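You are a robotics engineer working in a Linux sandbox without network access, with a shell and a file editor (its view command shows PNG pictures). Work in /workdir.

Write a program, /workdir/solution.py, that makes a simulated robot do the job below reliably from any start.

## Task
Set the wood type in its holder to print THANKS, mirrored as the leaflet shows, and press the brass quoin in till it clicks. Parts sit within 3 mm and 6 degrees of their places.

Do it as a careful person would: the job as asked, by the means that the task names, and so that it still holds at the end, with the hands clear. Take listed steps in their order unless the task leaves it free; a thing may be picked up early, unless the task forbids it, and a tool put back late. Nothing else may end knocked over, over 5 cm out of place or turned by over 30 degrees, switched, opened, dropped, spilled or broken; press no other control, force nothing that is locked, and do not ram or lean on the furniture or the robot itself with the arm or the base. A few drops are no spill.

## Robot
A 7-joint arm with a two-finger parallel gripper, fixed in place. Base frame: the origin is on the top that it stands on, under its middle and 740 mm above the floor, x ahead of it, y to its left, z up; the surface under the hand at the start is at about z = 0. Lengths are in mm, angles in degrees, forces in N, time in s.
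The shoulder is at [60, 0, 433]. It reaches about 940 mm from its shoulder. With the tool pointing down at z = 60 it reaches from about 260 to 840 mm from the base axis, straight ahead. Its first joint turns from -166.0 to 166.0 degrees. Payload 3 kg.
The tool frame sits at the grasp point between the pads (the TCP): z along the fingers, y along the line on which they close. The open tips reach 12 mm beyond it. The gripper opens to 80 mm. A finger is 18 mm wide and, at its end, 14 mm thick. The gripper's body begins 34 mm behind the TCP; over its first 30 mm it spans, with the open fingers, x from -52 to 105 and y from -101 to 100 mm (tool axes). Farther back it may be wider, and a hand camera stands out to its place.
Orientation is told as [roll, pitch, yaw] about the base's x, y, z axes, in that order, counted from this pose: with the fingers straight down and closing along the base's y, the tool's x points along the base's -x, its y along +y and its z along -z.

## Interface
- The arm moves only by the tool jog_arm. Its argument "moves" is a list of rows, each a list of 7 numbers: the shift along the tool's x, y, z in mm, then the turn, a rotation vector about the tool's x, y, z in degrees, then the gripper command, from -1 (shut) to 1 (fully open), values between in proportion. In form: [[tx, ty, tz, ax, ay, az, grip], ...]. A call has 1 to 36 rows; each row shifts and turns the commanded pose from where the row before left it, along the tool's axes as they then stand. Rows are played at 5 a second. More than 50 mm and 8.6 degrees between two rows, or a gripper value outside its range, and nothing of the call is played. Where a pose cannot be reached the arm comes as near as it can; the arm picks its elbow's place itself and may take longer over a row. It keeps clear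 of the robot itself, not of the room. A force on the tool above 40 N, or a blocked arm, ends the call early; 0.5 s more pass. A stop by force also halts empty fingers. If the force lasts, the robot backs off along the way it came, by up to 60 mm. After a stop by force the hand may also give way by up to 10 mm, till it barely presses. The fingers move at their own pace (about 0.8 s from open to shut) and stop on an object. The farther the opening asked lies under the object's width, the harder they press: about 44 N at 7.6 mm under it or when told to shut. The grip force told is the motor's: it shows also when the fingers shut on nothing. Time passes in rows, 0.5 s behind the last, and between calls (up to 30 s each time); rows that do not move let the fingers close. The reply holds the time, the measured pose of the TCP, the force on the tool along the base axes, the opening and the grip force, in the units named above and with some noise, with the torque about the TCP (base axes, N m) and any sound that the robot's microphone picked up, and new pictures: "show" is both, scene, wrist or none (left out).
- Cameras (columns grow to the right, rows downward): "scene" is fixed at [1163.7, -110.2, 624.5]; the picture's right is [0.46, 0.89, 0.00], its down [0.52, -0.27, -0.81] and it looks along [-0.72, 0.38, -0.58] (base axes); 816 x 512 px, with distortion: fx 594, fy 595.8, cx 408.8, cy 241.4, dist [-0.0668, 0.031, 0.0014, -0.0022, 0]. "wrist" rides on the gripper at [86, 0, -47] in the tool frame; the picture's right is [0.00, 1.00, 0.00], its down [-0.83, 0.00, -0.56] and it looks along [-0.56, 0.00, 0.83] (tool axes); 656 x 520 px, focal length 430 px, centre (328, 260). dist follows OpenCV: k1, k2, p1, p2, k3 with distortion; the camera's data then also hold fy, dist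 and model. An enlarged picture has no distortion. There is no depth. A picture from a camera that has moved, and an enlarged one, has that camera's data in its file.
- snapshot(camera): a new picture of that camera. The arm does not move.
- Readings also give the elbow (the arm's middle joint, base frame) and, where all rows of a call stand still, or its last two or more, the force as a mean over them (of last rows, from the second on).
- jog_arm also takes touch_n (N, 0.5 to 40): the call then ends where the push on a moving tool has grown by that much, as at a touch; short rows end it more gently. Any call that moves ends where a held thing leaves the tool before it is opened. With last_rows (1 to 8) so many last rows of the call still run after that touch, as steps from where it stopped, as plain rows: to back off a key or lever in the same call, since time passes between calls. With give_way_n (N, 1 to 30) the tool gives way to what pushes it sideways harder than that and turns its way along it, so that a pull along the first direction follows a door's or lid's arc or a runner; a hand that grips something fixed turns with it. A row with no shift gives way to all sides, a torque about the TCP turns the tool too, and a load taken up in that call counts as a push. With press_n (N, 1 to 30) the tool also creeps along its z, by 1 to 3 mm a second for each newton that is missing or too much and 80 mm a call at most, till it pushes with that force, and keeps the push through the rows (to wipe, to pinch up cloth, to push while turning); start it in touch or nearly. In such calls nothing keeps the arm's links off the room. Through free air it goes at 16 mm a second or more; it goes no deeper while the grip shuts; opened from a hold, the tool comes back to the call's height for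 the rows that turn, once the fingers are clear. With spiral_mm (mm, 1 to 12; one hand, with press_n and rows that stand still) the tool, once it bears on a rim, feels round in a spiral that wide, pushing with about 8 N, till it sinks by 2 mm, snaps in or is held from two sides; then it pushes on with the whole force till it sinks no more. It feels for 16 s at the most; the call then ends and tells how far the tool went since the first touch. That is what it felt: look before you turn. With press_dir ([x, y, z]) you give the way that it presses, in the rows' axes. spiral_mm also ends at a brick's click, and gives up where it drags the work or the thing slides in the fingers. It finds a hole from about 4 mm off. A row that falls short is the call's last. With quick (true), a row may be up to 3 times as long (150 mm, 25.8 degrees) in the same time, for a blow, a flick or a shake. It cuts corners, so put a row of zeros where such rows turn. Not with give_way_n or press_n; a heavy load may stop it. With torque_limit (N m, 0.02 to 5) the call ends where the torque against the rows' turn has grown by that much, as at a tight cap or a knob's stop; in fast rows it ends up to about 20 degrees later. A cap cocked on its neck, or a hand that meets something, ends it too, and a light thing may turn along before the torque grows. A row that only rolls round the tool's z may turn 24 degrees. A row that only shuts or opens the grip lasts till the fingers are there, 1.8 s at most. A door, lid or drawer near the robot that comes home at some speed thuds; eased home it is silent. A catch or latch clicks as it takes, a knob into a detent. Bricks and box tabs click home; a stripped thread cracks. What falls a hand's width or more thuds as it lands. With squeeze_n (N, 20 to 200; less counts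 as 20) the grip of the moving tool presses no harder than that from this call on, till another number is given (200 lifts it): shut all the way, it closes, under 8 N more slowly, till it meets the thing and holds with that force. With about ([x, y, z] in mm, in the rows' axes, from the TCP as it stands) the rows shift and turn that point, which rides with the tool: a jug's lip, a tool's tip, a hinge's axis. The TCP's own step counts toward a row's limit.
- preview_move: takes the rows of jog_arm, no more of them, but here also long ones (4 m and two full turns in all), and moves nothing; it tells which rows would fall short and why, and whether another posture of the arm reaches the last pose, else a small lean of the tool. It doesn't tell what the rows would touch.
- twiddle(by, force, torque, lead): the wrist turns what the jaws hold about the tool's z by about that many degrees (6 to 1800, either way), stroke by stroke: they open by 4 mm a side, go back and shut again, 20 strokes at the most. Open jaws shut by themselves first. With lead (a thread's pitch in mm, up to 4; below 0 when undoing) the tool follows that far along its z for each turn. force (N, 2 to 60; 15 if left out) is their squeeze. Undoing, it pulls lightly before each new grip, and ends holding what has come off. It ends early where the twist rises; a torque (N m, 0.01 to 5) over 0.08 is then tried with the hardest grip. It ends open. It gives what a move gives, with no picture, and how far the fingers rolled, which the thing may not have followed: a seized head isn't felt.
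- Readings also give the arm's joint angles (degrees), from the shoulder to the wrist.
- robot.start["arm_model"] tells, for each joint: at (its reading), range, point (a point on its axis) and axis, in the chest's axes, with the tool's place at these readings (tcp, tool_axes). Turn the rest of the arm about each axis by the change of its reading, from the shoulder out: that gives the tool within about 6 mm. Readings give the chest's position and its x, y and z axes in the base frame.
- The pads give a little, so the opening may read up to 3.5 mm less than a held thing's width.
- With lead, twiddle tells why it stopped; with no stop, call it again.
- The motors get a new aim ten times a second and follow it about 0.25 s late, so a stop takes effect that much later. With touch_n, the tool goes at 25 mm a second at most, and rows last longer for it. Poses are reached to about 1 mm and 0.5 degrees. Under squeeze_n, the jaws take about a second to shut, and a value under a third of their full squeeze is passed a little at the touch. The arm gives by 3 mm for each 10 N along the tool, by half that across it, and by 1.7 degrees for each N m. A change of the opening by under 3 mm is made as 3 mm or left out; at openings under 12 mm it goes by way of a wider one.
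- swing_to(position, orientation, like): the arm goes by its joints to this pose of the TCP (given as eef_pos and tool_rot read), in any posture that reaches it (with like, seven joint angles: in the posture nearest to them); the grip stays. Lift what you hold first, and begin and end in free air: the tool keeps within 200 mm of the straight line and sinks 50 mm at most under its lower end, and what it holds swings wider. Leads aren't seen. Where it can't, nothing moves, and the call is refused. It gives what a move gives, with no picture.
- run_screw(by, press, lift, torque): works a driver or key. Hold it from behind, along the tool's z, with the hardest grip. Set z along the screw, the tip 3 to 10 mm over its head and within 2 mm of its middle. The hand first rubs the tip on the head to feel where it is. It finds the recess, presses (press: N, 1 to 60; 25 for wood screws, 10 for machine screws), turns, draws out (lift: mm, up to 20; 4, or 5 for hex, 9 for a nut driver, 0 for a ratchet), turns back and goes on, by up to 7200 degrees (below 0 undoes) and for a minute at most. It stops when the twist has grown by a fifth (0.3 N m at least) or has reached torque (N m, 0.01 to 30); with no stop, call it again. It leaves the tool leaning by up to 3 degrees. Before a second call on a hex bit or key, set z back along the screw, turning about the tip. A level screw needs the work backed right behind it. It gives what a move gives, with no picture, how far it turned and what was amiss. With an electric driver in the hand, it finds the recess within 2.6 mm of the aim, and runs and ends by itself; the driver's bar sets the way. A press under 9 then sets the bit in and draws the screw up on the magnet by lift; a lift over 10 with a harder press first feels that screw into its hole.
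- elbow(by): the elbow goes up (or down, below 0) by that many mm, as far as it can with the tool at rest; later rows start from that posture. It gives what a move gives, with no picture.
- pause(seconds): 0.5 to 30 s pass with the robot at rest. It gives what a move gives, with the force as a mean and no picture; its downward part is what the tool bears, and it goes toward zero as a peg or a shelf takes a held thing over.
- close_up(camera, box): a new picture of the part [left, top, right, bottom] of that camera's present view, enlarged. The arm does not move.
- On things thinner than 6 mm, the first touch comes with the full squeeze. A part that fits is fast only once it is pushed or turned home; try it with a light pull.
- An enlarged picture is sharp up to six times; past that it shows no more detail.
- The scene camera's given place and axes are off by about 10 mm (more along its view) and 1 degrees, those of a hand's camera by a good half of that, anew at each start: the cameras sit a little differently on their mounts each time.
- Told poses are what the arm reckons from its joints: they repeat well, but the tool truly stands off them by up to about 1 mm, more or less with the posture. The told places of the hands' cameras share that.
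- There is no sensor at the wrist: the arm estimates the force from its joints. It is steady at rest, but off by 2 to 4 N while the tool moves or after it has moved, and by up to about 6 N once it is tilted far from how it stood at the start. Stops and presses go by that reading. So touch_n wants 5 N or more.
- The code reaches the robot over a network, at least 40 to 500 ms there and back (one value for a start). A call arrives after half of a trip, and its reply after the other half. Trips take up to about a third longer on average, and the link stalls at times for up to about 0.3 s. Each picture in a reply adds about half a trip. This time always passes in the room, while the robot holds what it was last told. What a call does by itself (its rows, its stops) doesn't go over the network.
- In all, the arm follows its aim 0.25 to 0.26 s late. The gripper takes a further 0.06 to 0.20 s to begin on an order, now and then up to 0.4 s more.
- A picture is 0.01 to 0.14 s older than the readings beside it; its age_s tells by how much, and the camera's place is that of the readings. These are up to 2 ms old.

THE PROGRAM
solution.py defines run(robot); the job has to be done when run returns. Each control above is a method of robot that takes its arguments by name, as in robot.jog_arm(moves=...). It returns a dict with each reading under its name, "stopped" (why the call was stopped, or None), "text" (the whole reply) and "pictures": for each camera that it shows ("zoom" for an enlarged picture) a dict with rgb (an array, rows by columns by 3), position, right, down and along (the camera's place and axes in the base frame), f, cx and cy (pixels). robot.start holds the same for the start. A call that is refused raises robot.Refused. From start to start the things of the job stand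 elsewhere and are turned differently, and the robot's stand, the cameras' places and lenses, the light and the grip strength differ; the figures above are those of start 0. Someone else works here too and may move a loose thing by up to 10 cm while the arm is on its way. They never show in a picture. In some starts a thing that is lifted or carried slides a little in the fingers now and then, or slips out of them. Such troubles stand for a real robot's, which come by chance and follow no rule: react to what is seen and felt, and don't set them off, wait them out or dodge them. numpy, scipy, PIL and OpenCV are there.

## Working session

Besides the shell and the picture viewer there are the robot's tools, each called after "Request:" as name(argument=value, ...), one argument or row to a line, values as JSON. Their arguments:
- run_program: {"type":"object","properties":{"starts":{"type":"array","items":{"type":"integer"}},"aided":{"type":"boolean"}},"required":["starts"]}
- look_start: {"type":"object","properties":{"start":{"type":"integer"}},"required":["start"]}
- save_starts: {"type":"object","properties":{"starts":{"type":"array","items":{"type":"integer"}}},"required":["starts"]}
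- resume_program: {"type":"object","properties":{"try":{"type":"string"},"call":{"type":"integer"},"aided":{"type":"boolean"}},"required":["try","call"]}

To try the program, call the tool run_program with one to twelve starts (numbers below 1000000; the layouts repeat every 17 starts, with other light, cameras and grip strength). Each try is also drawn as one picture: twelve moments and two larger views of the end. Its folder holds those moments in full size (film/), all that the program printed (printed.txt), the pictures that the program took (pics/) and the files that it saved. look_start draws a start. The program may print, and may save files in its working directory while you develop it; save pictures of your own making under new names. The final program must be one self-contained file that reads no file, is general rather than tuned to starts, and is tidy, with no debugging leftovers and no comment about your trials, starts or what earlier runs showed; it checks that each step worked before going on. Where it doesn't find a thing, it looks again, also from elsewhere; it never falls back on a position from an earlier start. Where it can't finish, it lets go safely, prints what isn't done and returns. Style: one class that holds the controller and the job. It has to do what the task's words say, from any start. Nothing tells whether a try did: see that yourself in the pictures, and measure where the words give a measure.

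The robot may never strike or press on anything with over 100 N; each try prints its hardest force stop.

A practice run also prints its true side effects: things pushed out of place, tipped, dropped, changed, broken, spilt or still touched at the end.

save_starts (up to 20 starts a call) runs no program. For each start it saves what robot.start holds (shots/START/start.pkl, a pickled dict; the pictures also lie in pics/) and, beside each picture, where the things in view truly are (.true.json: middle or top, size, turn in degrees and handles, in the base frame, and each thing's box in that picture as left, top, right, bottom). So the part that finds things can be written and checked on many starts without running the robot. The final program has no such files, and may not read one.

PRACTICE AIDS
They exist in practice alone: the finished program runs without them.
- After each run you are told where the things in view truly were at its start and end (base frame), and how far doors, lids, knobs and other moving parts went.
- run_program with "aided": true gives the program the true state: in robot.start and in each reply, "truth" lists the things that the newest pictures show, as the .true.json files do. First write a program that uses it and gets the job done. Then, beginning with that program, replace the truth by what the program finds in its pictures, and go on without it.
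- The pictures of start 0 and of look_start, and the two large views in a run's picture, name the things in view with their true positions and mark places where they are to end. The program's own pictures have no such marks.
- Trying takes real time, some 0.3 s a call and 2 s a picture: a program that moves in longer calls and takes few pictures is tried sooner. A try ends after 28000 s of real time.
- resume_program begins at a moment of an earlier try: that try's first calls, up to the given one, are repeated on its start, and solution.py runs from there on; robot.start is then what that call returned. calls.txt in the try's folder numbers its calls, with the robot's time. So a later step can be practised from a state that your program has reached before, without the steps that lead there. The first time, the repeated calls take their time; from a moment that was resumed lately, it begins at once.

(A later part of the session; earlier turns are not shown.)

Request:
run_program(
  starts=[91001,91002,91003,91004,91005,91006,91007,91008,91009],
)

```text
start 91001: the program ran to its end; ended at 398 s after 268 calls; force stops 0; side effects: none; picture: runs/050_start91001/film.png
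truly, at the start (base frame, mm): iron type holder middle [533.0, 275.0, 11.0], turned -90.0 degrees; letter t block middle [291.0, 242.0, 18.0], turned 36.0 degrees; letter h block middle [718.0, 191.0, 18.0], turned 10.0 degrees; letter a block middle [249.0, 316.0, 18.0], turned 25.0 degrees; letter n block middle [184.0, 280.0, 18.0], turned 35.0 degrees; letter k block middle [712.0, 279.0, 18.0], turned 3.0 degrees; letter s block middle [813.0, 204.0, 18.0], turned 5.0 degrees; brass quoin middle [762.0, 228.0, 17.0], turned 8.0 degrees
truly, at the end (base frame, mm): iron type holder middle [533.0, 275.0, 11.0], turned -90.0 degrees; letter t block middle [532.0, 198.0, 24.0], turned -90.0 degrees; letter h block middle [532.0, 224.0, 24.0], turned 90.0 degrees; letter a block middle [533.0, 253.0, 24.0], turned -90.0 degrees; letter n block middle [533.0, 282.0, 24.0], turned -90.0 degrees; letter k block middle [533.0, 309.0, 24.0], turned -90.0 degrees; letter s block middle [533.0, 335.0, 24.0], turned -90.0 degrees; brass quoin middle [534.0, 356.0, 23.0], turned 90.0 degrees; wood type leaflet middle [496.0, 550.0, 133.0], turned 5.0 degrees; quoin tray middle [760.0, 239.0, 8.0], turned 8.0 degrees; letter y block middle [794.0, 290.0, 18.0], turned 11.0 degrees; wood type tray middle [240.0, 261.0, 8.0], turned 31.0 degrees; letter e block middle [226.0, 206.0, 18.0], turned 28.0 degrees
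Setback: the T is not where it was.
THANKS is set and the quoin has clicked.

start 91002: the program ran to its end; ended at 355 s after 257 calls; force stops 0; side effects: none; picture: runs/050_start91002/film.png
truly, at the start (base frame, mm): iron type holder middle [509.0, -169.0, 11.0], turned -102.0 degrees; letter t block middle [331.0, -75.0, 18.0], turned -13.0 degrees; letter h block middle [623.0, -407.0, 18.0], turned -31.0 degrees; letter a block middle [360.0, 5.0, 18.0], turned -24.0 degrees; letter n block middle [290.0, 31.0, 18.0], turned -14.0 degrees; letter k block middle [676.0, -337.0, 18.0], turned -38.0 degrees; letter s block middle [703.0, -459.0, 18.0], turned -36.0 degrees; brass quoin middle [680.0, -408.0, 17.0], turned -33.0 degrees; wood type leaflet middle [698.0, -15.0, 133.0], turned -40.0 degrees; wood type tray middle [312.0, -23.0, 8.0], turned -18.0 degrees; letter e block middle [262.0, -49.0, 18.0], turned -21.0 degrees; quoin tray middle [686.0, -398.0, 8.0], turned -33.0 degrees; letter y block middle [745.0, -381.0, 18.0], turned -30.0 degrees
truly, at the end (base frame, mm): iron type holder middle [509.0, -169.0, 11.0], turned -102.0 degrees; letter t block middle [493.0, -244.0, 24.0], turned -102.0 degrees; letter h block middle [499.0, -218.0, 24.0], turned -102.0 degrees; letter a block middle [505.0, -190.0, 24.0], turned -102.0 degrees; letter n block middle [510.0, -162.0, 24.0], turned -102.0 degrees; letter k block middle [516.0, -135.0, 24.0], turned -102.0 degrees; letter s block middle [521.0, -110.0, 24.0], turned -102.0 degrees; brass quoin middle [526.0, -89.0, 23.0], turned -102.0 degrees; wood type leaflet middle [698.0, -15.0, 133.0], turned -40.0 degrees; wood type tray middle [312.0, -23.0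, 8.0], turned -18.0 degrees; letter e block middle [262.0, -49.0, 18.0], turned -21.0 degrees; quoin tray middle [686.0, -398.0, 8.0], turned -33.0 degrees; letter y block middle [745.0, -381.0, 18.0], turned -30.0 degrees
Setback: the K has not gone into the channel.
Setback: the S is not in the fingers any more.
THANKS is set and the quoin has clicked.

start 91003: the program ran to its end; ended at 372 s after 278 calls; force stops 0; side effects: none; picture: runs/050_start91003/film.png
truly, at the start (base frame, mm): iron type holder middle [501.0, -200.0, 11.0], turned 28.0 degrees; letter t block middle [387.0, -71.0, 18.0], turned -17.0 degrees; letter h block middle [606.0, -322.0, 18.0], turned -46.0 degrees; letter a block middle [420.0, 7.0, 18.0], turned -28.0 degrees; letter n block middle [352.0, 38.0, 18.0], turned -18.0 degrees; letter k block middle [674.0, -268.0, 18.0], turned -53.0 degrees; letter s block middle [670.0, -393.0, 18.0], turned -51.0 degrees; brass quoin middle [660.0, -338.0, 17.0], turned -48.0 degrees; wood type leaflet middle [651.0, 57.0, 133.0], turned -44.0 degrees; wood type tray middle [371.0, -18.0, 8.0], turned -22.0 degrees; letter e block middle [319.0, -41.0, 18.0], turned -25.0 degrees; quoin tray middle [669.0, -330.0, 8.0], turned -48.0 degrees
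truly, at the end (base frame, mm): iron type holder middle [501.0, -200.0, 11.0], turned 28.0 degrees; letter t block middle [569.0, -164.0, 24.0], turned 28.0 degrees; letter h block middle [546.0, -176.0, 24.0], turned 28.0 degrees; letter a block middle [520.0, -190.0, 24.0], turned 28.0 degrees; letter n block middle [495.0, -203.0, 24.0], turned 28.0 degrees; letter k block middle [470.0, -216.0, 24.0], turned 28.0 degrees; letter s block middle [448.0, -228.0, 24.0], turned 28.0 degrees; brass quoin middle [429.0, -237.0, 23.0], turned 28.0 degrees; quoin tray middle [669.0, -330.0, 8.0], turned -48.0 degrees; wood type leaflet middle [651.0, 57.0, 133.0], turned -44.0 degrees; letter y block middle [730.0, -328.0, 18.0], turned -45.0 degrees; wood type tray middle [371.0, -18.0, 8.0], turned -22.0 degrees; letter e block middle [319.0, -41.0, 18.0], turned -25.0 degrees
Setback: the T is not where it was.
THANKS is set and the quoin has clicked.

start 91004: the program ran to its end; ended at 331 s after 234 calls; force stops 0; side effects: none; picture: runs/050_start91004/film.png
truly, at the start (base frame, mm): iron type holder middle [455.0, 310.0, 11.0], turned -79.0 degrees; letter t block middle [220.0, 182.0, 18.0], turned -5.0 degrees; letter h block middle [671.0, 240.0, 18.0], turned 25.0 degrees; letter a block middle [237.0, 265.0, 18.0], turned -16.0 degrees; letter n block middle [165.0, 281.0, 18.0], turned -6.0 degrees; letter k block middle [642.0, 322.0, 18.0], turned 18.0 degrees; letter s block middle [759.0, 277.0, 18.0], turned 20.0 degrees; brass quoin middle [703.0, 286.0, 17.0], turned 23.0 degrees
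truly, at the end (base frame, mm): iron type holder middle [455.0, 310.0, 11.0], turned -79.0 degrees; letter t block middle [469.0, 235.0, 24.0], turned -79.0 degrees; letter h block middle [465.0, 260.0, 24.0], turned 101.0 degrees; letter a block middle [459.0, 288.0, 24.0], turned -79.0 degrees; letter n block middle [454.0, 317.0, 24.0], turned 101.0 degrees; letter k block middle [449.0, 343.0, 24.0], turned -79.0 degrees; letter s block middle [444.0, 368.0, 24.0], turned 101.0 degrees; brass quoin middle [440.0, 390.0, 23.0], turned 101.0 degrees; wood type leaflet middle [418.0, 545.0, 133.0], turned 0.0 degrees; quoin tray middle [699.0, 297.0, 8.0], turned 23.0 degrees; letter y block middle [717.0, 355.0, 18.0], turned 26.0 degrees; wood type tray middle [194.0, 230.0, 8.0], turned -10.0 degrees; letter e block middle [148.0, 197.0, 18.0], turned -13.0 degrees
THANKS is set and the quoin has clicked.

start 91005: the program ran to its end; ended at 310 s after 233 calls; force stops 0; side effects: none; picture: runs/050_start91005/film.png
truly, at the start (base frame, mm): iron type holder middle [467.0, 336.0, 11.0], turned -173.0 degrees; letter t block middle [251.0, 275.0, 18.0], turned 26.0 degrees; letter h block middle [694.0, 234.0, 18.0], turned 8.0 degrees; letter a block middle [223.0, 355.0, 18.0], turned 15.0 degrees; letter n block middle [153.0, 331.0, 18.0], turned 25.0 degrees; letter k block middle [690.0, 322.0, 18.0], turned 1.0 degrees; letter s block middle [789.0, 245.0, 18.0], turned 3.0 degrees; brass quoin middle [738.0, 269.0, 17.0], turned 6.0 degrees
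truly, at the end (base frame, mm): iron type holder middle [467.0, 336.0, 11.0], turned -173.0 degrees; letter t block middle [390.0, 327.0, 24.0], turned -173.0 degrees; letter h block middle [416.0, 330.0, 24.0], turned 7.0 degrees; letter a block middle [444.0, 333.0, 24.0], turned -173.0 degrees; letter n block middle [473.0, 337.0, 24.0], turned 7.0 degrees; letter k block middle [500.0, 340.0, 24.0], turned -173.0 degrees; letter s block middle [526.0, 343.0, 24.0], turned 7.0 degrees; brass quoin middle [547.0, 345.0, 23.0], turned 7.0 degrees; wood type leaflet middle [454.0, 543.0, 133.0], turned -1.0 degrees; quoin tray middle [737.0, 281.0, 8.0], turned 6.0 degrees; letter y block middle [772.0, 331.0, 18.0], turned 9.0 degrees; wood type tray middle [204.0, 303.0, 8.0], turned 21.0 degrees; letter e block middle [181.0, 251.0, 18.0], turned 18.0 degrees
THANKS is set and the quoin has clicked.

start 91006: the program ran to its end; ended at 412 s after 286 calls; force stops 0; side effects: none; picture: runs/050_start91006/film.png
truly, at the start (base frame, mm): iron type holder middle [539.0, 244.0, 11.0], turned 51.0 degrees; letter t block middle [691.0, 377.0, 18.0], turned -123.0 degrees; letter h block middle [377.0, 138.0, 18.0], turned -123.0 degrees; letter a block middle [757.0, 323.0, 18.0], turned -134.0 degrees; letter n block middle [805.0, 379.0, 18.0], turned -124.0 degrees; letter k block middle [445.0, 83.0, 18.0], turned -130.0 degrees; letter s block middle [322.0, 60.0, 18.0], turned -128.0 degrees; brass quoin middle [374.0, 81.0, 17.0], turned -125.0 degrees; letter y block middle [398.0, 15.0, 18.0], turned -122.0 degrees; quoin tray middle [384.0, 75.0, 8.0], turned -125.0 degrees; wood type leaflet middle [715.0, 19.0,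 133.0], turned -136.0 degrees
truly, at the end (base frame, mm): iron type holder middle [539.0, 244.0, 11.0], turned 51.0 degrees; letter t block middle [588.0, 304.0, 24.0], turned 51.0 degrees; letter h block middle [571.0, 284.0, 24.0], turned -129.0 degrees; letter a block middle [553.0, 262.0, 24.0], turned 51.0 degrees; letter n block middle [535.0, 239.0, 24.0], turned -129.0 degrees; letter k block middle [517.0, 218.0, 24.0], turned 51.0 degrees; letter s block middle [501.0, 198.0, 24.0], turned -129.0 degrees; brass quoin middle [487.0, 182.0, 23.0], turned -130.0 degrees; wood type tray middle [746.0, 377.0, 8.0], turned -128.0 degrees; letter e block middle [739.0, 433.0, 18.0], turned -131.0 degrees; wood type leaflet middle [715.0, 19.0, 133.0], turned -136.0 degrees; quoin tray middle [384.0, 74.0, 8.0], turned -125.0 degrees
THANKS is set and the quoin has clicked.

start 91007: the program ran to its end; ended at 429 s after 269 calls; force stops 0; side effects: none; picture: runs/050_start91007/film.png
truly, at the start (base frame, mm): iron type holder middle [512.0, 268.0, 11.0], turned -69.0 degrees; letter t block middle [336.0, 257.0, 18.0], turned 27.0 degrees; letter h block middle [685.0, 201.0, 18.0], turned 11.0 degrees; letter a block middle [307.0, 336.0, 18.0], turned 16.0 degrees; letter n block middle [237.0, 312.0, 18.0], turned 26.0 degrees; letter k block middle [677.0, 288.0, 18.0], turned 4.0 degrees; letter s block middle [779.0, 216.0, 18.0], turned 6.0 degrees; brass quoin middle [727.0, 238.0, 17.0], turned 9.0 degrees; letter e block middle [266.0, 232.0, 18.0], turned 19.0 degrees; wood type tray middle [289.0, 284.0, 8.0], turned 22.0 degrees; quoin tray middle [725.0, 250.0, 8.0], turned 9.0 degrees; letter y block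 middle [757.0, 302.0, 18.0], turned 12.0 degrees; wood type leaflet middle [479.0, 540.0, 133.0], turned 1.0 degrees
truly, at the end (base frame, mm): iron type holder middle [512.0, 268.0, 11.0], turned -69.0 degrees; letter t block middle [539.0, 196.0, 24.0], turned -69.0 degrees; letter h block middle [530.0, 221.0, 24.0], turned -69.0 degrees; letter a block middle [520.0, 247.0, 24.0], turned -69.0 degrees; letter n block middle [510.0, 274.0, 24.0], turned 111.0 degrees; letter k block middle [500.0, 300.0, 24.0], turned -69.0 degrees; letter s block middle [491.0, 324.0, 24.0], turned -69.0 degrees; brass quoin middle [483.0, 344.0, 23.0], turned -69.0 degrees; quoin tray middle [725.0, 250.0, 8.0], turned 9.0 degrees; letter y block middle [757.0, 302.0, 18.0], turned 12.0 degrees; wood type tray middle [289.0, 284.0, 8.0], turned 22.0 degrees; wood type leaflet middle [479.0, 540.0, 133.0], turned 1.0 degrees
Setback: the T is not where it was.
THANKS is set and the quoin has clicked.

start 91008: the program ran to its end; ended at 535 s after 299 calls; force stops 1, the hardest at 40 N; side effects: none; picture: runs/050_start91008/film.png
truly, at the start (base frame, mm): iron type holder middle [597.0, -159.0, 11.0], turned -150.0 degrees; letter t block middle [338.0, -75.0, 18.0], turned -32.0 degrees; letter h block middle [668.0, -368.0, 18.0], turned -43.0 degrees; letter a block middle [391.0, -8.0, 18.0], turned -43.0 degrees; letter n block middle [333.0, 39.0, 18.0], turned -33.0 degrees; letter k block middle [734.0, -311.0, 18.0], turned -50.0 degrees; letter s block middle [736.0, -436.0, 18.0], turned -48.0 degrees; brass quoin middle [723.0, -381.0, 17.0], turned -45.0 degrees; wood type tray middle [337.0, -20.0, 8.0], turned -37.0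 degrees; letter e block middle [281.0, -28.0, 18.0], turned -40.0 degrees; wood type leaflet middle [742.0, 49.0, 133.0], turned -43.0 degrees
truly, at the end (base frame, mm): iron type holder middle [597.0, -159.0, 11.0], turned -150.0 degrees; letter t block middle [531.0, -198.0, 24.0], turned -150.0 degrees; letter h block middle [553.0, -185.0, 24.0], turned -150.0 degrees; letter a block middle [578.0, -171.0, 24.0], turned -150.0 degrees; letter n block middle [603.0, -156.0, 24.0], turned 30.0 degrees; letter k block middle [627.0, -143.0, 24.0], turned -150.0 degrees; letter s block middle [649.0, -130.0, 24.0], turned 30.0 degrees; brass quoin middle [668.0, -119.0, 23.0], turned 30.0 degrees; wood type leaflet middle [742.0, 49.0, 133.0], turned -43.0 degrees; quoin tray middle [732.0, -373.0, 8.0], turned -45.0 degrees; letter y block middle [793.0, -369.0, 18.0], turned -42.0 degrees; wood type tray middle [337.0, -20.0, 8.0], turned -37.0 degrees; letter e block middle [281.0, -28.0, 18.0], turned -40.0 degrees
Setback: the views of the holder do not agree.
Setback: the H is not where it was.
THANKS is set and the quoin has clicked.

start 91009: the program ran to its end; ended at 504 s after 301 calls; force stops 0; side effects: none; picture: runs/050_start91009/film.png
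truly, at the start (base frame, mm): iron type holder middle [494.0, 231.0, 11.0], turned -87.0 degrees; letter t block middle [214.0, 276.0, 18.0], turned -2.0 degrees; letter h block middle [651.0, 271.0, 18.0], turned 0.0 degrees; letter a block middle [227.0, 360.0, 18.0], turned -13.0 degrees; letter n block middle [154.0, 372.0, 18.0], turned -3.0 degrees; letter k block middle [660.0, 357.0, 18.0], turned -7.0 degrees; letter s block middle [747.0, 267.0, 18.0], turned -5.0 degrees; brass quoin middle [700.0, 299.0, 17.0], turned -2.0 degrees; wood type leaflet middle [437.0, 560.0, 133.0], turned 1.0 degrees; wood type tray middle [186.0, 323.0, 8.0], turned -7.0 degrees; letter e block middle [141.0, 288.0, 18.0], turned -10.0 degrees
truly, at the end (base frame, mm): iron type holder middle [494.0, 231.0, 11.0], turned -87.0 degrees; letter t block middle [499.0, 154.0, 24.0], turned -87.0 degrees; letter h block middle [497.0, 180.0, 24.0], turned -87.0 degrees; letter a block middle [496.0, 209.0, 24.0], turned -86.0 degrees; letter n block middle [494.0, 238.0, 24.0], turned -86.0 degrees; letter k block middle [492.0, 265.0, 24.0], turned -86.0 degrees; letter s block middle [491.0, 290.0, 24.0], turned -86.0 degrees; brass quoin middle [489.0, 312.0, 23.0], turned -87.0 degrees; quoin tray middle [701.0, 311.0, 8.0], turned -2.0 degrees; wood type leaflet middle [437.0, 560.0, 133.0], turned 1.0 degrees; letter y block middle [742.0, 355.0, 18.0], turned 1.0 degrees; wood type tray middle [186.0, 323.0, 8.0], turned -7.0 degrees; letter e block middle [141.0, 288.0, 18.0], turned -10.0 degrees
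Setback: the A is not in the fingers any more.
Setback: the N is not in the fingers any more.
THANKS is set and the quoin has clicked.
```

Request:
run_program(
  starts=[91010,91011,91012,91013,91014,91015,91016,91017],
)

```text
start 91010: the program ran to its end; ended at 323 s after 229 calls; force stops 0; side effects: none; picture: runs/051_start91010/film.png
truly, at the start (base frame, mm): iron type holder middle [503.0, 341.0, 11.0], turned -66.0 degrees; letter t block middle [604.0, 532.0, 18.0], turned -127.0 degrees; letter h block middle [354.0, 248.0, 18.0], turned -141.0 degrees; letter a block middle [666.0, 474.0, 18.0], turned -138.0 degrees; letter n block middle [718.0, 526.0, 18.0], turned -128.0 degrees; letter k block middle [402.0, 174.0, 18.0], turned -148.0 degrees; letter s block middle [278.0, 190.0, 18.0], turned -146.0 degrees; brass quoin middle [334.0, 195.0, 17.0], turned -143.0 degrees; quoin tray middle [342.0, 185.0, 8.0], turned -143.0 degrees; letter y block middle [337.0, 124.0, 18.0], turned -140.0 degrees
truly, at the end (base frame, mm): iron type holder middle [503.0, 341.0, 11.0], turned -66.0 degrees; letter t block middle [535.0, 271.0, 24.0], turned -66.0 degrees; letter h block middle [524.0, 295.0, 24.0], turned -66.0 degrees; letter a block middle [513.0, 321.0, 24.0], turned -66.0 degrees; letter n block middle [501.0, 347.0, 24.0], turned 114.0 degrees; letter k block middle [489.0, 372.0, 24.0], turned -66.0 degrees; letter s block middle [479.0, 395.0, 24.0], turned -66.0 degrees; brass quoin middle [470.0, 415.0, 23.0], turned -66.0 degrees; wood type tray middle [659.0, 529.0, 8.0], turned -132.0 degrees; quoin tray middle [341.0, 185.0, 8.0], turned -143.0 degrees; wood type leaflet middle [708.0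, 200.0, 133.0], turned -130.0 degrees; letter e block middle [656.0, 585.0, 18.0], turned -135.0 degrees
THANKS is set and the quoin has clicked.

start 91011: the program ran to its end; ended at 324 s after 237 calls; force stops 0; side effects: none; picture: runs/051_start91011/film.png
truly, at the start (base frame, mm): iron type holder middle [522.0, 288.0, 11.0], turned 150.0 degrees; letter t block middle [306.0, 240.0, 18.0], turned 37.0 degrees; letter h block middle [748.0, 213.0, 18.0], turned 7.0 degrees; letter a block middle [263.0, 313.0, 18.0], turned 26.0 degrees; letter n block middle [199.0, 276.0, 18.0], turned 36.0 degrees; letter k block middle [747.0, 300.0, 18.0], turned 0.0 degrees; letter s block middle [844.0, 220.0, 18.0], turned 2.0 degrees; brass quoin middle [793.0, 246.0, 17.0], turned 5.0 degrees; wood type leaflet middle [493.0, 513.0, 133.0], turned 0.0 degrees; wood type tray middle [255.0, 258.0, 8.0], turned 32.0 degrees; letter e block middle [242.0, 203.0, 18.0], turned 29.0 degrees
truly, at the end (base frame, mm): iron type holder middle [522.0, 288.0, 11.0], turned 150.0 degrees; letter t block middle [456.0, 327.0, 24.0], turned 150.0 degrees; letter h block middle [478.0, 314.0, 24.0], turned -30.0 degrees; letter a block middle [503.0, 299.0, 24.0], turned 150.0 degrees; letter n block middle [528.0, 285.0, 24.0], turned -30.0 degrees; letter k block middle [551.0, 271.0, 24.0], turned 150.0 degrees; letter s block middle [573.0, 258.0, 24.0], turned -30.0 degrees; brass quoin middle [592.0, 247.0, 23.0], turned 150.0 degrees; wood type leaflet middle [493.0, 513.0, 133.0], turned 0.0 degrees; wood type tray middle [255.0, 258.0, 8.0], turned 32.0 degrees; letter e block middle [242.0, 203.0, 18.0], turned 29.0 degrees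; quoin tray middle [792.0, 258.0, 8.0], turned 5.0 degrees; letter y block middle [829.0, 308.0, 18.0], turned 8.0 degrees
THANKS is set and the quoin has clicked.

start 91012: the program ran to its end; ended at 354 s after 239 calls; force stops 0; side effects: none; picture: runs/051_start91012/film.png
truly, at the start (base frame, mm): iron type holder middle [478.0, 299.0, 11.0], turned -95.0 degrees; letter t block middle [278.0, 183.0, 18.0], turned -28.0 degrees; letter h block middle [690.0, 244.0, 18.0], turned 1.0 degrees; letter a block middle [325.0, 254.0, 18.0], turned -39.0 degrees; letter n block middle [265.0, 296.0, 18.0], turned -29.0 degrees; letter k block middle [698.0, 331.0, 18.0], turned -6.0 degrees; letter s block middle [786.0, 242.0, 18.0], turned -4.0 degrees; brass quoin middle [739.0, 273.0, 17.0], turned -1.0 degrees; wood type tray middle [272.0, 238.0, 8.0], turned -33.0 degrees; letter e block middle [217.0, 226.0, 18.0], turned -36.0 degrees; quoin tray middle [739.0, 285.0, 8.0], turned -1.0 degrees
truly, at the end (base frame, mm): iron type holder middle [478.0, 299.0, 11.0], turned -95.0 degrees; letter t block middle [471.0, 223.0, 24.0], turned -95.0 degrees; letter h block middle [474.0, 249.0, 24.0], turned 85.0 degrees; letter a block middle [476.0, 277.0, 24.0], turned -95.0 degrees; letter n block middle [479.0, 306.0, 24.0], turned -95.0 degrees; letter k block middle [481.0, 333.0, 24.0], turned -95.0 degrees; letter s block middle [484.0, 358.0, 24.0], turned 85.0 degrees; brass quoin middle [486.0, 380.0, 23.0], turned 85.0 degrees; wood type leaflet middle [506.0, 534.0, 133.0], turned -3.0 degrees; wood type tray middle [272.0, 238.0, 8.0], turned -33.0 degrees; quoin tray middle [739.0, 285.0, 8.0], turned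 -1.0 degrees; letter e block middle [217.0, 226.0, 18.0], turned -36.0 degrees; letter y block middle [780.0, 330.0, 18.0], turned 2.0 degrees
Setback: the T is not where it was.
THANKS is set and the quoin has clicked.

start 91013: the program ran to its end; ended at 315 s after 230 calls; force stops 0; side effects: none; picture: runs/051_start91013/film.png
truly, at the start (base frame, mm): iron type holder middle [429.0, -155.0, 11.0], turned -116.0 degrees; letter t block middle [261.0, -51.0, 18.0], turned -44.0 degrees; letter h block middle [551.0, -338.0, 18.0], turned -47.0 degrees; letter a block middle [327.0, 3.0, 18.0], turned -55.0 degrees; letter n block middle [281.0, 61.0, 18.0], turned -45.0 degrees; letter k block middle [621.0, -286.0, 18.0], turned -54.0 degrees; letter s block middle [614.0, -411.0, 18.0], turned -52.0 degrees; brass quoin middle [605.0, -355.0, 17.0], turned -49.0 degrees; quoin tray middle [615.0, -347.0, 8.0], turned -49.0 degrees; letter y block middle [676.0, -347.0, 18.0], turned -46.0 degrees; wood type tray middle [271.0, 3.0, 8.0], turned -49.0 degrees; wood type leaflet middle [594.0, 122.0, 133.0], turned -42.0 degrees; letter e block middle [215.0, 7.0, 18.0], turned -52.0 degrees
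truly, at the end (base frame, mm): iron type holder middle [429.0, -155.0, 11.0], turned -116.0 degrees; letter t block middle [396.0, -225.0, 24.0], turned -116.0 degrees; letter h block middle [407.0, -201.0, 24.0], turned -116.0 degrees; letter a block middle [419.0, -176.0, 24.0], turned -116.0 degrees; letter n block middle [432.0, -149.0, 24.0], turned -116.0 degrees; letter k block middle [444.0, -125.0, 24.0], turned -116.0 degrees; letter s block middle [455.0, -102.0, 24.0], turned -116.0 degrees; brass quoin middle [464.0, -82.0, 23.0], turned -116.0 degrees; wood type tray middle [271.0, 3.0, 8.0], turned -49.0 degrees; quoin tray middle [615.0, -347.0, 8.0], turned -49.0 degrees; letter y block middle [676.0, -347.0, 18.0], turned -46.0 degrees; wood type leaflet middle [594.0, 122.0, 133.0], turned -42.0 degrees
THANKS is set and the quoin has clicked.

start 91014: the program ran to its end; ended at 342 s after 229 calls; force stops 0; side effects: none; picture: runs/051_start91014/film.png
truly, at the start (base frame, mm): iron type holder middle [547.0, -204.0, 11.0], turned -176.0 degrees; letter t block middle [281.0, -103.0, 18.0], turned -48.0 degrees; letter h block middle [668.0, -351.0, 18.0], turned -57.0 degrees; letter a block middle [349.0, -53.0, 18.0], turned -59.0 degrees; letter n block middle [307.0, 7.0, 18.0], turned -49.0 degrees; letter k block middle [746.0, -312.0, 18.0], turned -64.0 degrees; letter s block middle [717.0, -434.0, 18.0], turned -62.0 degrees; brass quoin middle [718.0, -377.0, 17.0], turned -59.0 degrees; letter e block middle [238.0, -43.0, 18.0], turned -56.0 degrees; wood type tray middle [294.0, -50.0, 8.0], turned -53.0 degrees
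truly, at the end (base frame, mm): iron type holder middle [547.0, -204.0, 11.0], turned -176.0 degrees; letter t block middle [470.0, -209.0, 24.0], turned -176.0 degrees; letter h block middle [496.0, -207.0, 24.0], turned 4.0 degrees; letter a block middle [525.0, -206.0, 24.0], turned -176.0 degrees; letter n block middle [553.0, -203.0, 24.0], turned 4.0 degrees; letter k block middle [581.0, -202.0, 24.0], turned -176.0 degrees; letter s block middle [606.0, -200.0, 24.0], turned -176.0 degrees; brass quoin middle [628.0, -199.0, 23.0], turned 4.0 degrees; wood type leaflet middle [733.0, -6.0, 133.0], turned -46.0 degrees; quoin tray middle [729.0, -371.0, 8.0], turned -59.0 degrees; letter y block middle [789.0, -382.0, 18.0], turned -56.0 degrees; wood type tray middle [294.0, -50.0, 8.0], turned -53.0 degrees; letter e block middle [238.0, -43.0, 18.0], turned -56.0 degrees
THANKS is set and the quoin has clicked.

start 91015: the program ran to its end; ended at 434 s after 254 calls; force stops 0; side effects: none; picture: runs/051_start91015/film.png
truly, at the start (base frame, mm): iron type holder middle [515.0, 220.0, 11.0], turned -9.0 degrees; letter t block middle [656.0, 422.0, 18.0], turned -104.0 degrees; letter h block middle [331.0, 109.0, 18.0], turned -124.0 degrees; letter a block middle [736.0, 393.0, 18.0], turned -115.0 degrees; letter n block middle [762.0, 462.0, 18.0], turned -105.0 degrees; letter k block middle [397.0, 53.0, 18.0], turned -131.0 degrees; letter s block middle [274.0, 32.0, 18.0], turned -129.0 degrees; brass quoin middle [327.0, 53.0, 17.0], turned -126.0 degrees; letter y block middle [350.0, -14.0, 18.0], turned -123.0 degrees; quoin tray middle [336.0, 46.0, 8.0], turned -126.0 degrees; wood type leaflet middle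 [709.0, 33.0, 133.0], turned -137.0 degrees
truly, at the end (base frame, mm): iron type holder middle [515.0, 220.0, 11.0], turned -9.0 degrees; letter t block middle [591.0, 209.0, 24.0], turned -9.0 degrees; letter h block middle [566.0, 213.0, 24.0], turned 171.0 degrees; letter a block middle [538.0, 217.0, 24.0], turned -9.0 degrees; letter n block middle [509.0, 222.0, 24.0], turned -9.0 degrees; letter k block middle [482.0, 225.0, 24.0], turned -9.0 degrees; letter s block middle [457.0, 229.0, 24.0], turned 171.0 degrees; brass quoin middle [435.0, 233.0, 23.0], turned 172.0 degrees; wood type leaflet middle [709.0, 33.0, 133.0], turned -137.0 degrees; wood type tray middle [708.0, 440.0, 8.0], turned -109.0 degrees; quoin tray middle [336.0, 46.0, 8.0], turned -126.0 degrees; letter e block middle [683.0, 491.0, 18.0], turned -112.0 degrees; letter y block middle [350.0, -14.0, 18.0], turned -123.0 degrees
THANKS is set and the quoin has clicked.

start 91016: the program ran to its end; ended at 411 s after 277 calls; force stops 0; side effects: none; picture: runs/051_start91016/film.png
truly, at the start (base frame, mm): iron type holder middle [540.0, -176.0, 11.0], turned -126.0 degrees; letter t block middle [344.0, -73.0, 18.0], turned -13.0 degrees; letter h block middle [628.0, -339.0, 18.0], turned -36.0 degrees; letter a block middle [372.0, 7.0, 18.0], turned -24.0 degrees; letter n block middle [302.0, 33.0, 18.0], turned -14.0 degrees; letter k block middle [686.0, -274.0, 18.0], turned -43.0 degrees; letter s block middle [703.0, -398.0, 18.0], turned -41.0 degrees; brass quoin middle [684.0, -345.0, 17.0], turned -38.0 degrees; wood type leaflet middle [708.0, 43.0, 133.0], turned -53.0 degrees; wood type tray middle [325.0, -22.0, 8.0],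 turned -18.0 degrees; letter e block middle [274.0, -47.0, 18.0], turned -21.0 degrees
truly, at the end (base frame, mm): iron type holder middle [539.0, -176.0, 11.0], turned -126.0 degrees; letter t block middle [494.0, -238.0, 24.0], turned -126.0 degrees; letter h block middle [509.0, -217.0, 24.0], turned -126.0 degrees; letter a block middle [526.0, -194.0, 24.0], turned -126.0 degrees; letter n block middle [543.0, -170.0, 24.0], turned 54.0 degrees; letter k block middle [559.0, -148.0, 24.0], turned -126.0 degrees; letter s block middle [574.0, -127.0, 24.0], turned -126.0 degrees; brass quoin middle [587.0, -110.0, 23.0], turned -126.0 degrees; wood type leaflet middle [708.0, 43.0, 133.0], turned -53.0 degrees; quoin tray middle [691.0, -336.0, 8.0], turned -38.0 degrees; letter y block middle [751.0, -324.0, 18.0], turned -35.0 degrees; wood type tray middle [325.0, -22.0, 8.0], turned -18.0 degrees; letter e block middle [274.0, -47.0, 18.0], turned -21.0 degrees
Setback: the T is not where it was.
Setback: the N has not gone into the channel.
THANKS is set and the quoin has clicked.

start 91017: the program ran to its end; ended at 435 s after 278 calls; force stops 0; side effects: none; picture: runs/051_start91017/film.png
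truly, at the start (base frame, mm): iron type holder middle [564.0, 268.0, 11.0], turned -87.0 degrees; letter t block middle [275.0, 221.0, 18.0], turned -17.0 degrees; letter h block middle [696.0, 280.0, 18.0], turned -8.0 degrees; letter a block middle [309.0, 299.0, 18.0], turned -28.0 degrees; letter n block middle [241.0, 330.0, 18.0], turned -18.0 degrees; letter k block middle [717.0, 364.0, 18.0], turned -15.0 degrees; letter s block middle [790.0, 263.0, 18.0], turned -13.0 degrees; brass quoin middle [748.0, 301.0, 17.0], turned -10.0 degrees
truly, at the end (base frame, mm): iron type holder middle [564.0, 268.0, 11.0], turned -87.0 degrees; letter t block middle [567.0, 191.0, 24.0], turned -87.0 degrees; letter h block middle [566.0, 217.0, 24.0], turned -87.0 degrees; letter a block middle [565.0, 245.0, 24.0], turned -87.0 degrees; letter n block middle [564.0, 274.0, 24.0], turned -87.0 degrees; letter k block middle [563.0, 302.0, 24.0], turned -87.0 degrees; letter s block middle [561.0, 327.0, 24.0], turned -87.0 degrees; brass quoin middle [560.0, 349.0, 23.0], turned -87.0 degrees; quoin tray middle [751.0, 313.0, 8.0], turned -10.0 degrees; wood type leaflet middle [503.0, 554.0, 133.0], turned -1.0 degrees; letter y block middle [798.0, 350.0, 18.0], turned -7.0 degrees; wood type tray middle [260.0, 274.0, 8.0], turned -22.0 degrees; letter e block middle [208.0, 252.0, 18.0], turned -25.0 degrees
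Setback: the fingers met something beside the S.
Setback: the fingers met something beside the S.
THANKS is set and the quoin has clicked.
```

```bash
cd /workdir && cmp solution.py final_050.py && echo same && python3 -m py_compile solution.py && wc -l solution.py && ls runs | tail -20 && cat runs/050_start91008/printed.txt | tail -30 && grep -n -i "stop" runs/050_start91008/calls.txt | head -30
```

```text
same
1484 solution.py
048_start879
048_start883
049_start867
050_start91001
050_start91002
050_start91003
050_start91004
050_start91005
050_start91006
050_start91007
050_start91008
050_start91009
051_start91010
051_start91011
051_start91012
051_start91013
051_start91014
051_start91015
051_start91016
051_start91017
Setback: the views of the holder do not agree.
Setback: the H is not where it was.
THANKS is set and the quoin has clicked.
```

View /workdir/runs/051_start91017/film.png

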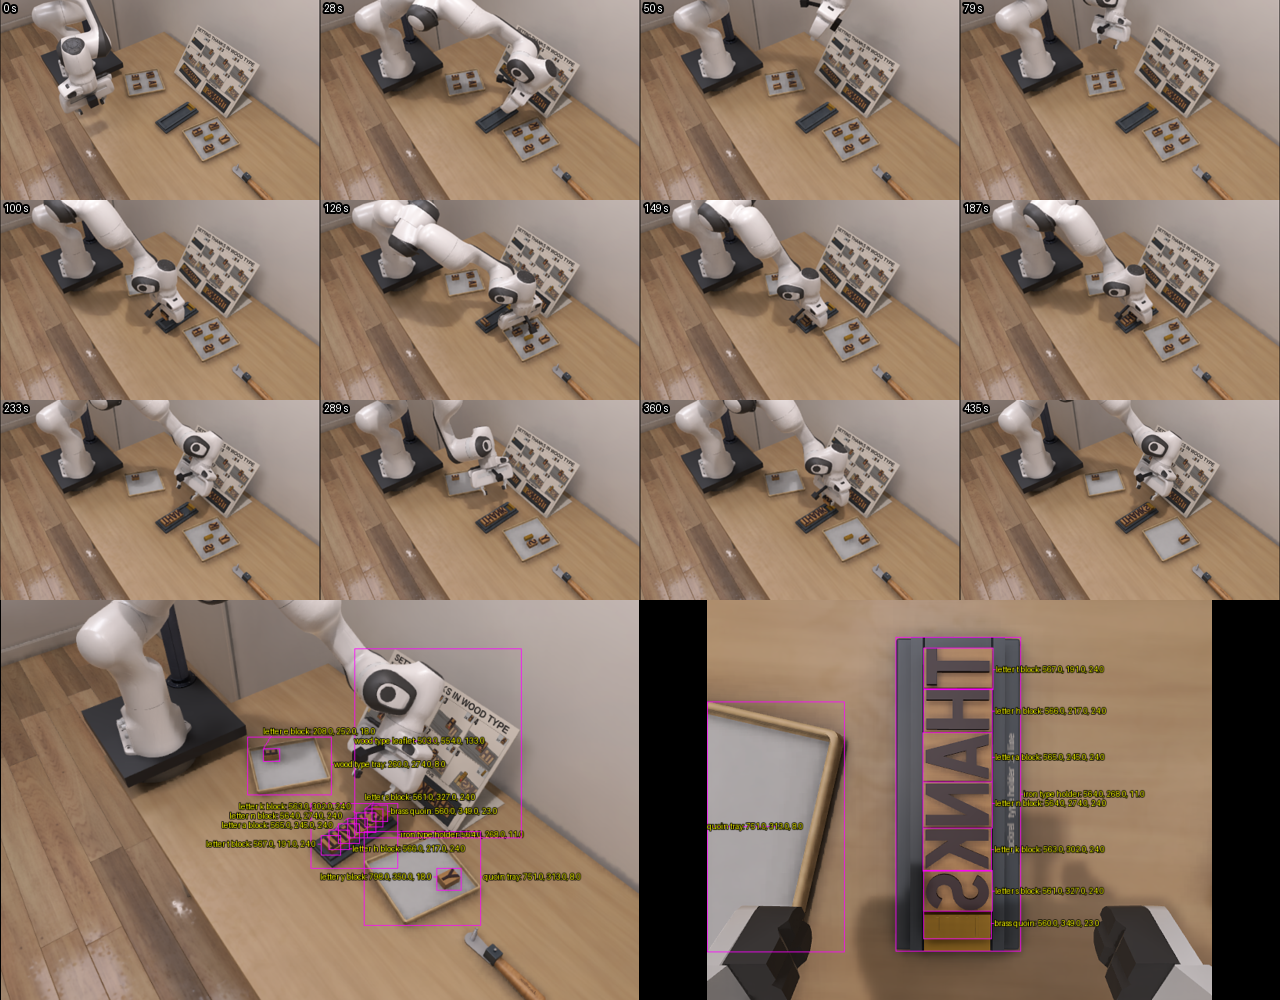

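```bash
cd /workdir && for d in runs/050_start910* runs/051_start910*; do echo "== $d"; cat $d/printed.txt; done; ls runs/050_start91008; wc -l runs/050_start91008/calls.txt; tail -30 runs/050_start91008/calls.txt | cut -c1-220
```

```text
== runs/050_start91001
Setback: the T is not where it was.
THANKS is set and the quoin has clicked.
== runs/050_start91002
Setback: the K has not gone into the channel.
Setback: the S is not in the fingers any more.
THANKS is set and the quoin has clicked.
== runs/050_start91003
Setback: the T is not where it was.
THANKS is set and the quoin has clicked.
== runs/050_start91004
THANKS is set and the quoin has clicked.
== runs/050_start91005
THANKS is set and the quoin has clicked.
== runs/050_start91006
THANKS is set and the quoin has clicked.
== runs/050_start91007
Setback: the T is not where it was.
THANKS is set and the quoin has clicked.
== runs/050_start91008
Setback: the views of the holder do not agree.
Setback: the H is not where it was.
THANKS is set and the quoin has clicked.
== runs/050_start91009
Setback: the A is not in the fingers any more.
Setback: the N is not in the fingers any more.
THANKS is set and the quoin has clicked.
== runs/051_start91010
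THANKS is set and the quoin has clicked.
== runs/051_start91011
THANKS is set and the quoin has clicked.
== runs/051_start91012
Setback: the T is not where it was.
THANKS is set and the quoin has clicked.
== runs/051_start91013
THANKS is set and the quoin has clicked.
== runs/051_start91014
THANKS is set and the quoin has clicked.
== runs/051_start91015
THANKS is set and the quoin has clicked.
== runs/051_start91016
Setback: the T is not where it was.
Setback: the N has not gone into the channel.
THANKS is set and the quoin has clicked.
== runs/051_start91017
Setback: the fingers met something beside the S.
Setback: the fingers met something beside the S.
THANKS is set and the quoin has clicked.
calls.txt
film
film.png
pics
printed.txt
solution.py
299 runs/050_start91008/calls.txt
270 488.5 s jog_arm
271 488.9 s preview_move
272 489.4 s preview_move
273 492.5 s jog_arm
274 494.0 s pause
275 494.5 s snapshot
276 496.7 s jog_arm
277 498.4 s jog_arm
278 500.7 s jog_arm
279 502.8 s jog_arm
280 504.4 s jog_arm
281 505.9 s jog_arm
282 506.4 s preview_move
283 508.6 s jog_arm
284 510.0 s pause
285 510.5 s snapshot
286 512.1 s preview_move
287 512.5 s preview_move
288 514.7 s jog_arm
289 516.1 s pause
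290 516.6 s snapshot
291 518.5 s jog_arm
292 521.5 s jog_arm
293 524.4 s jog_arm
294 527.5 s jog_arm
295 529.6 s jog_arm
296 530.1 s preview_move
297 532.3 s jog_arm
298 533.7 s pause
299 534.2 s snapshot
```

View /workdir/runs/050_start91008/film.png

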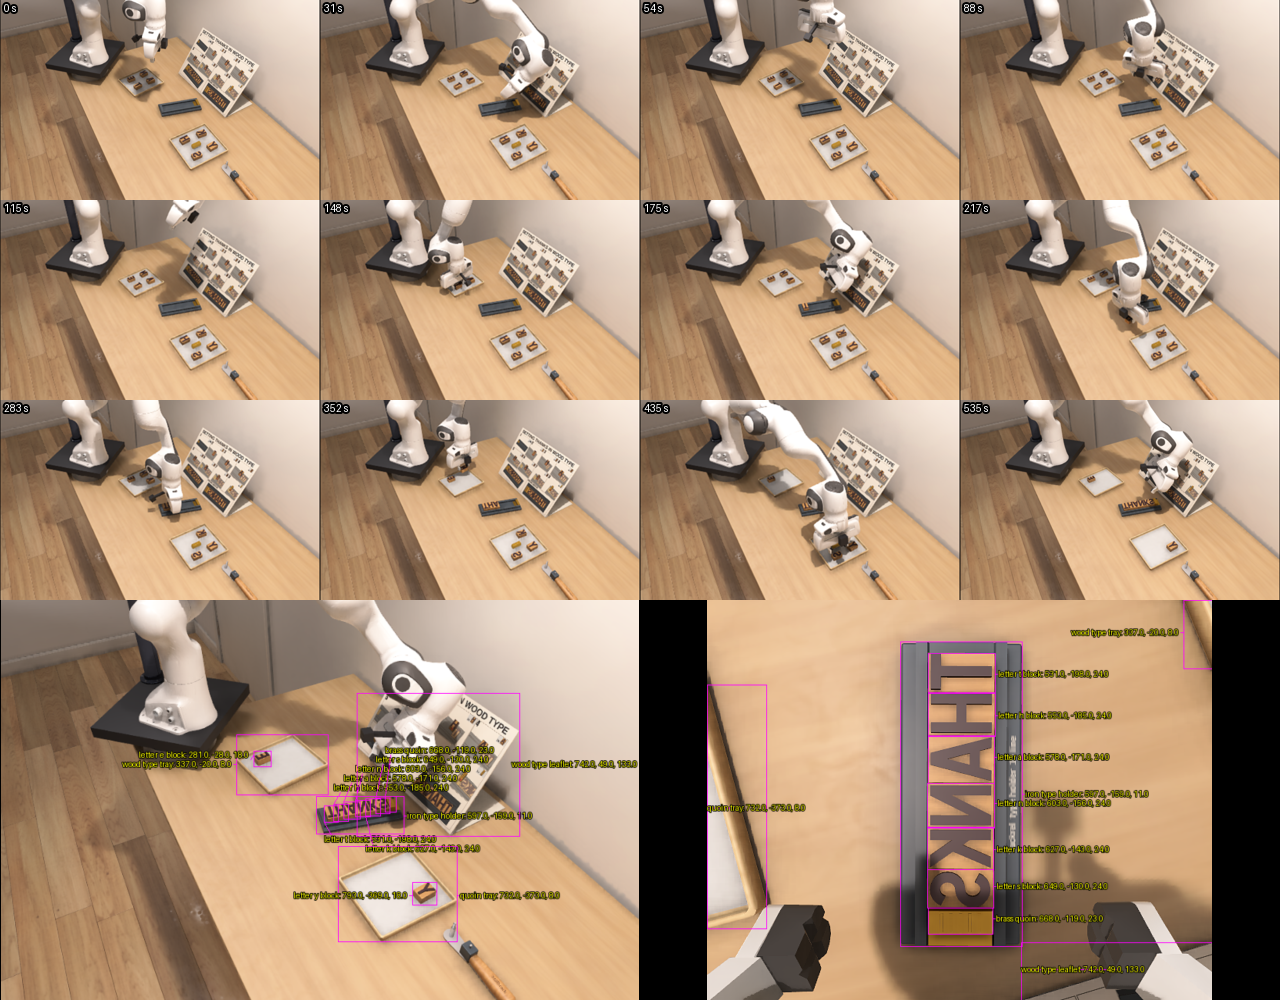

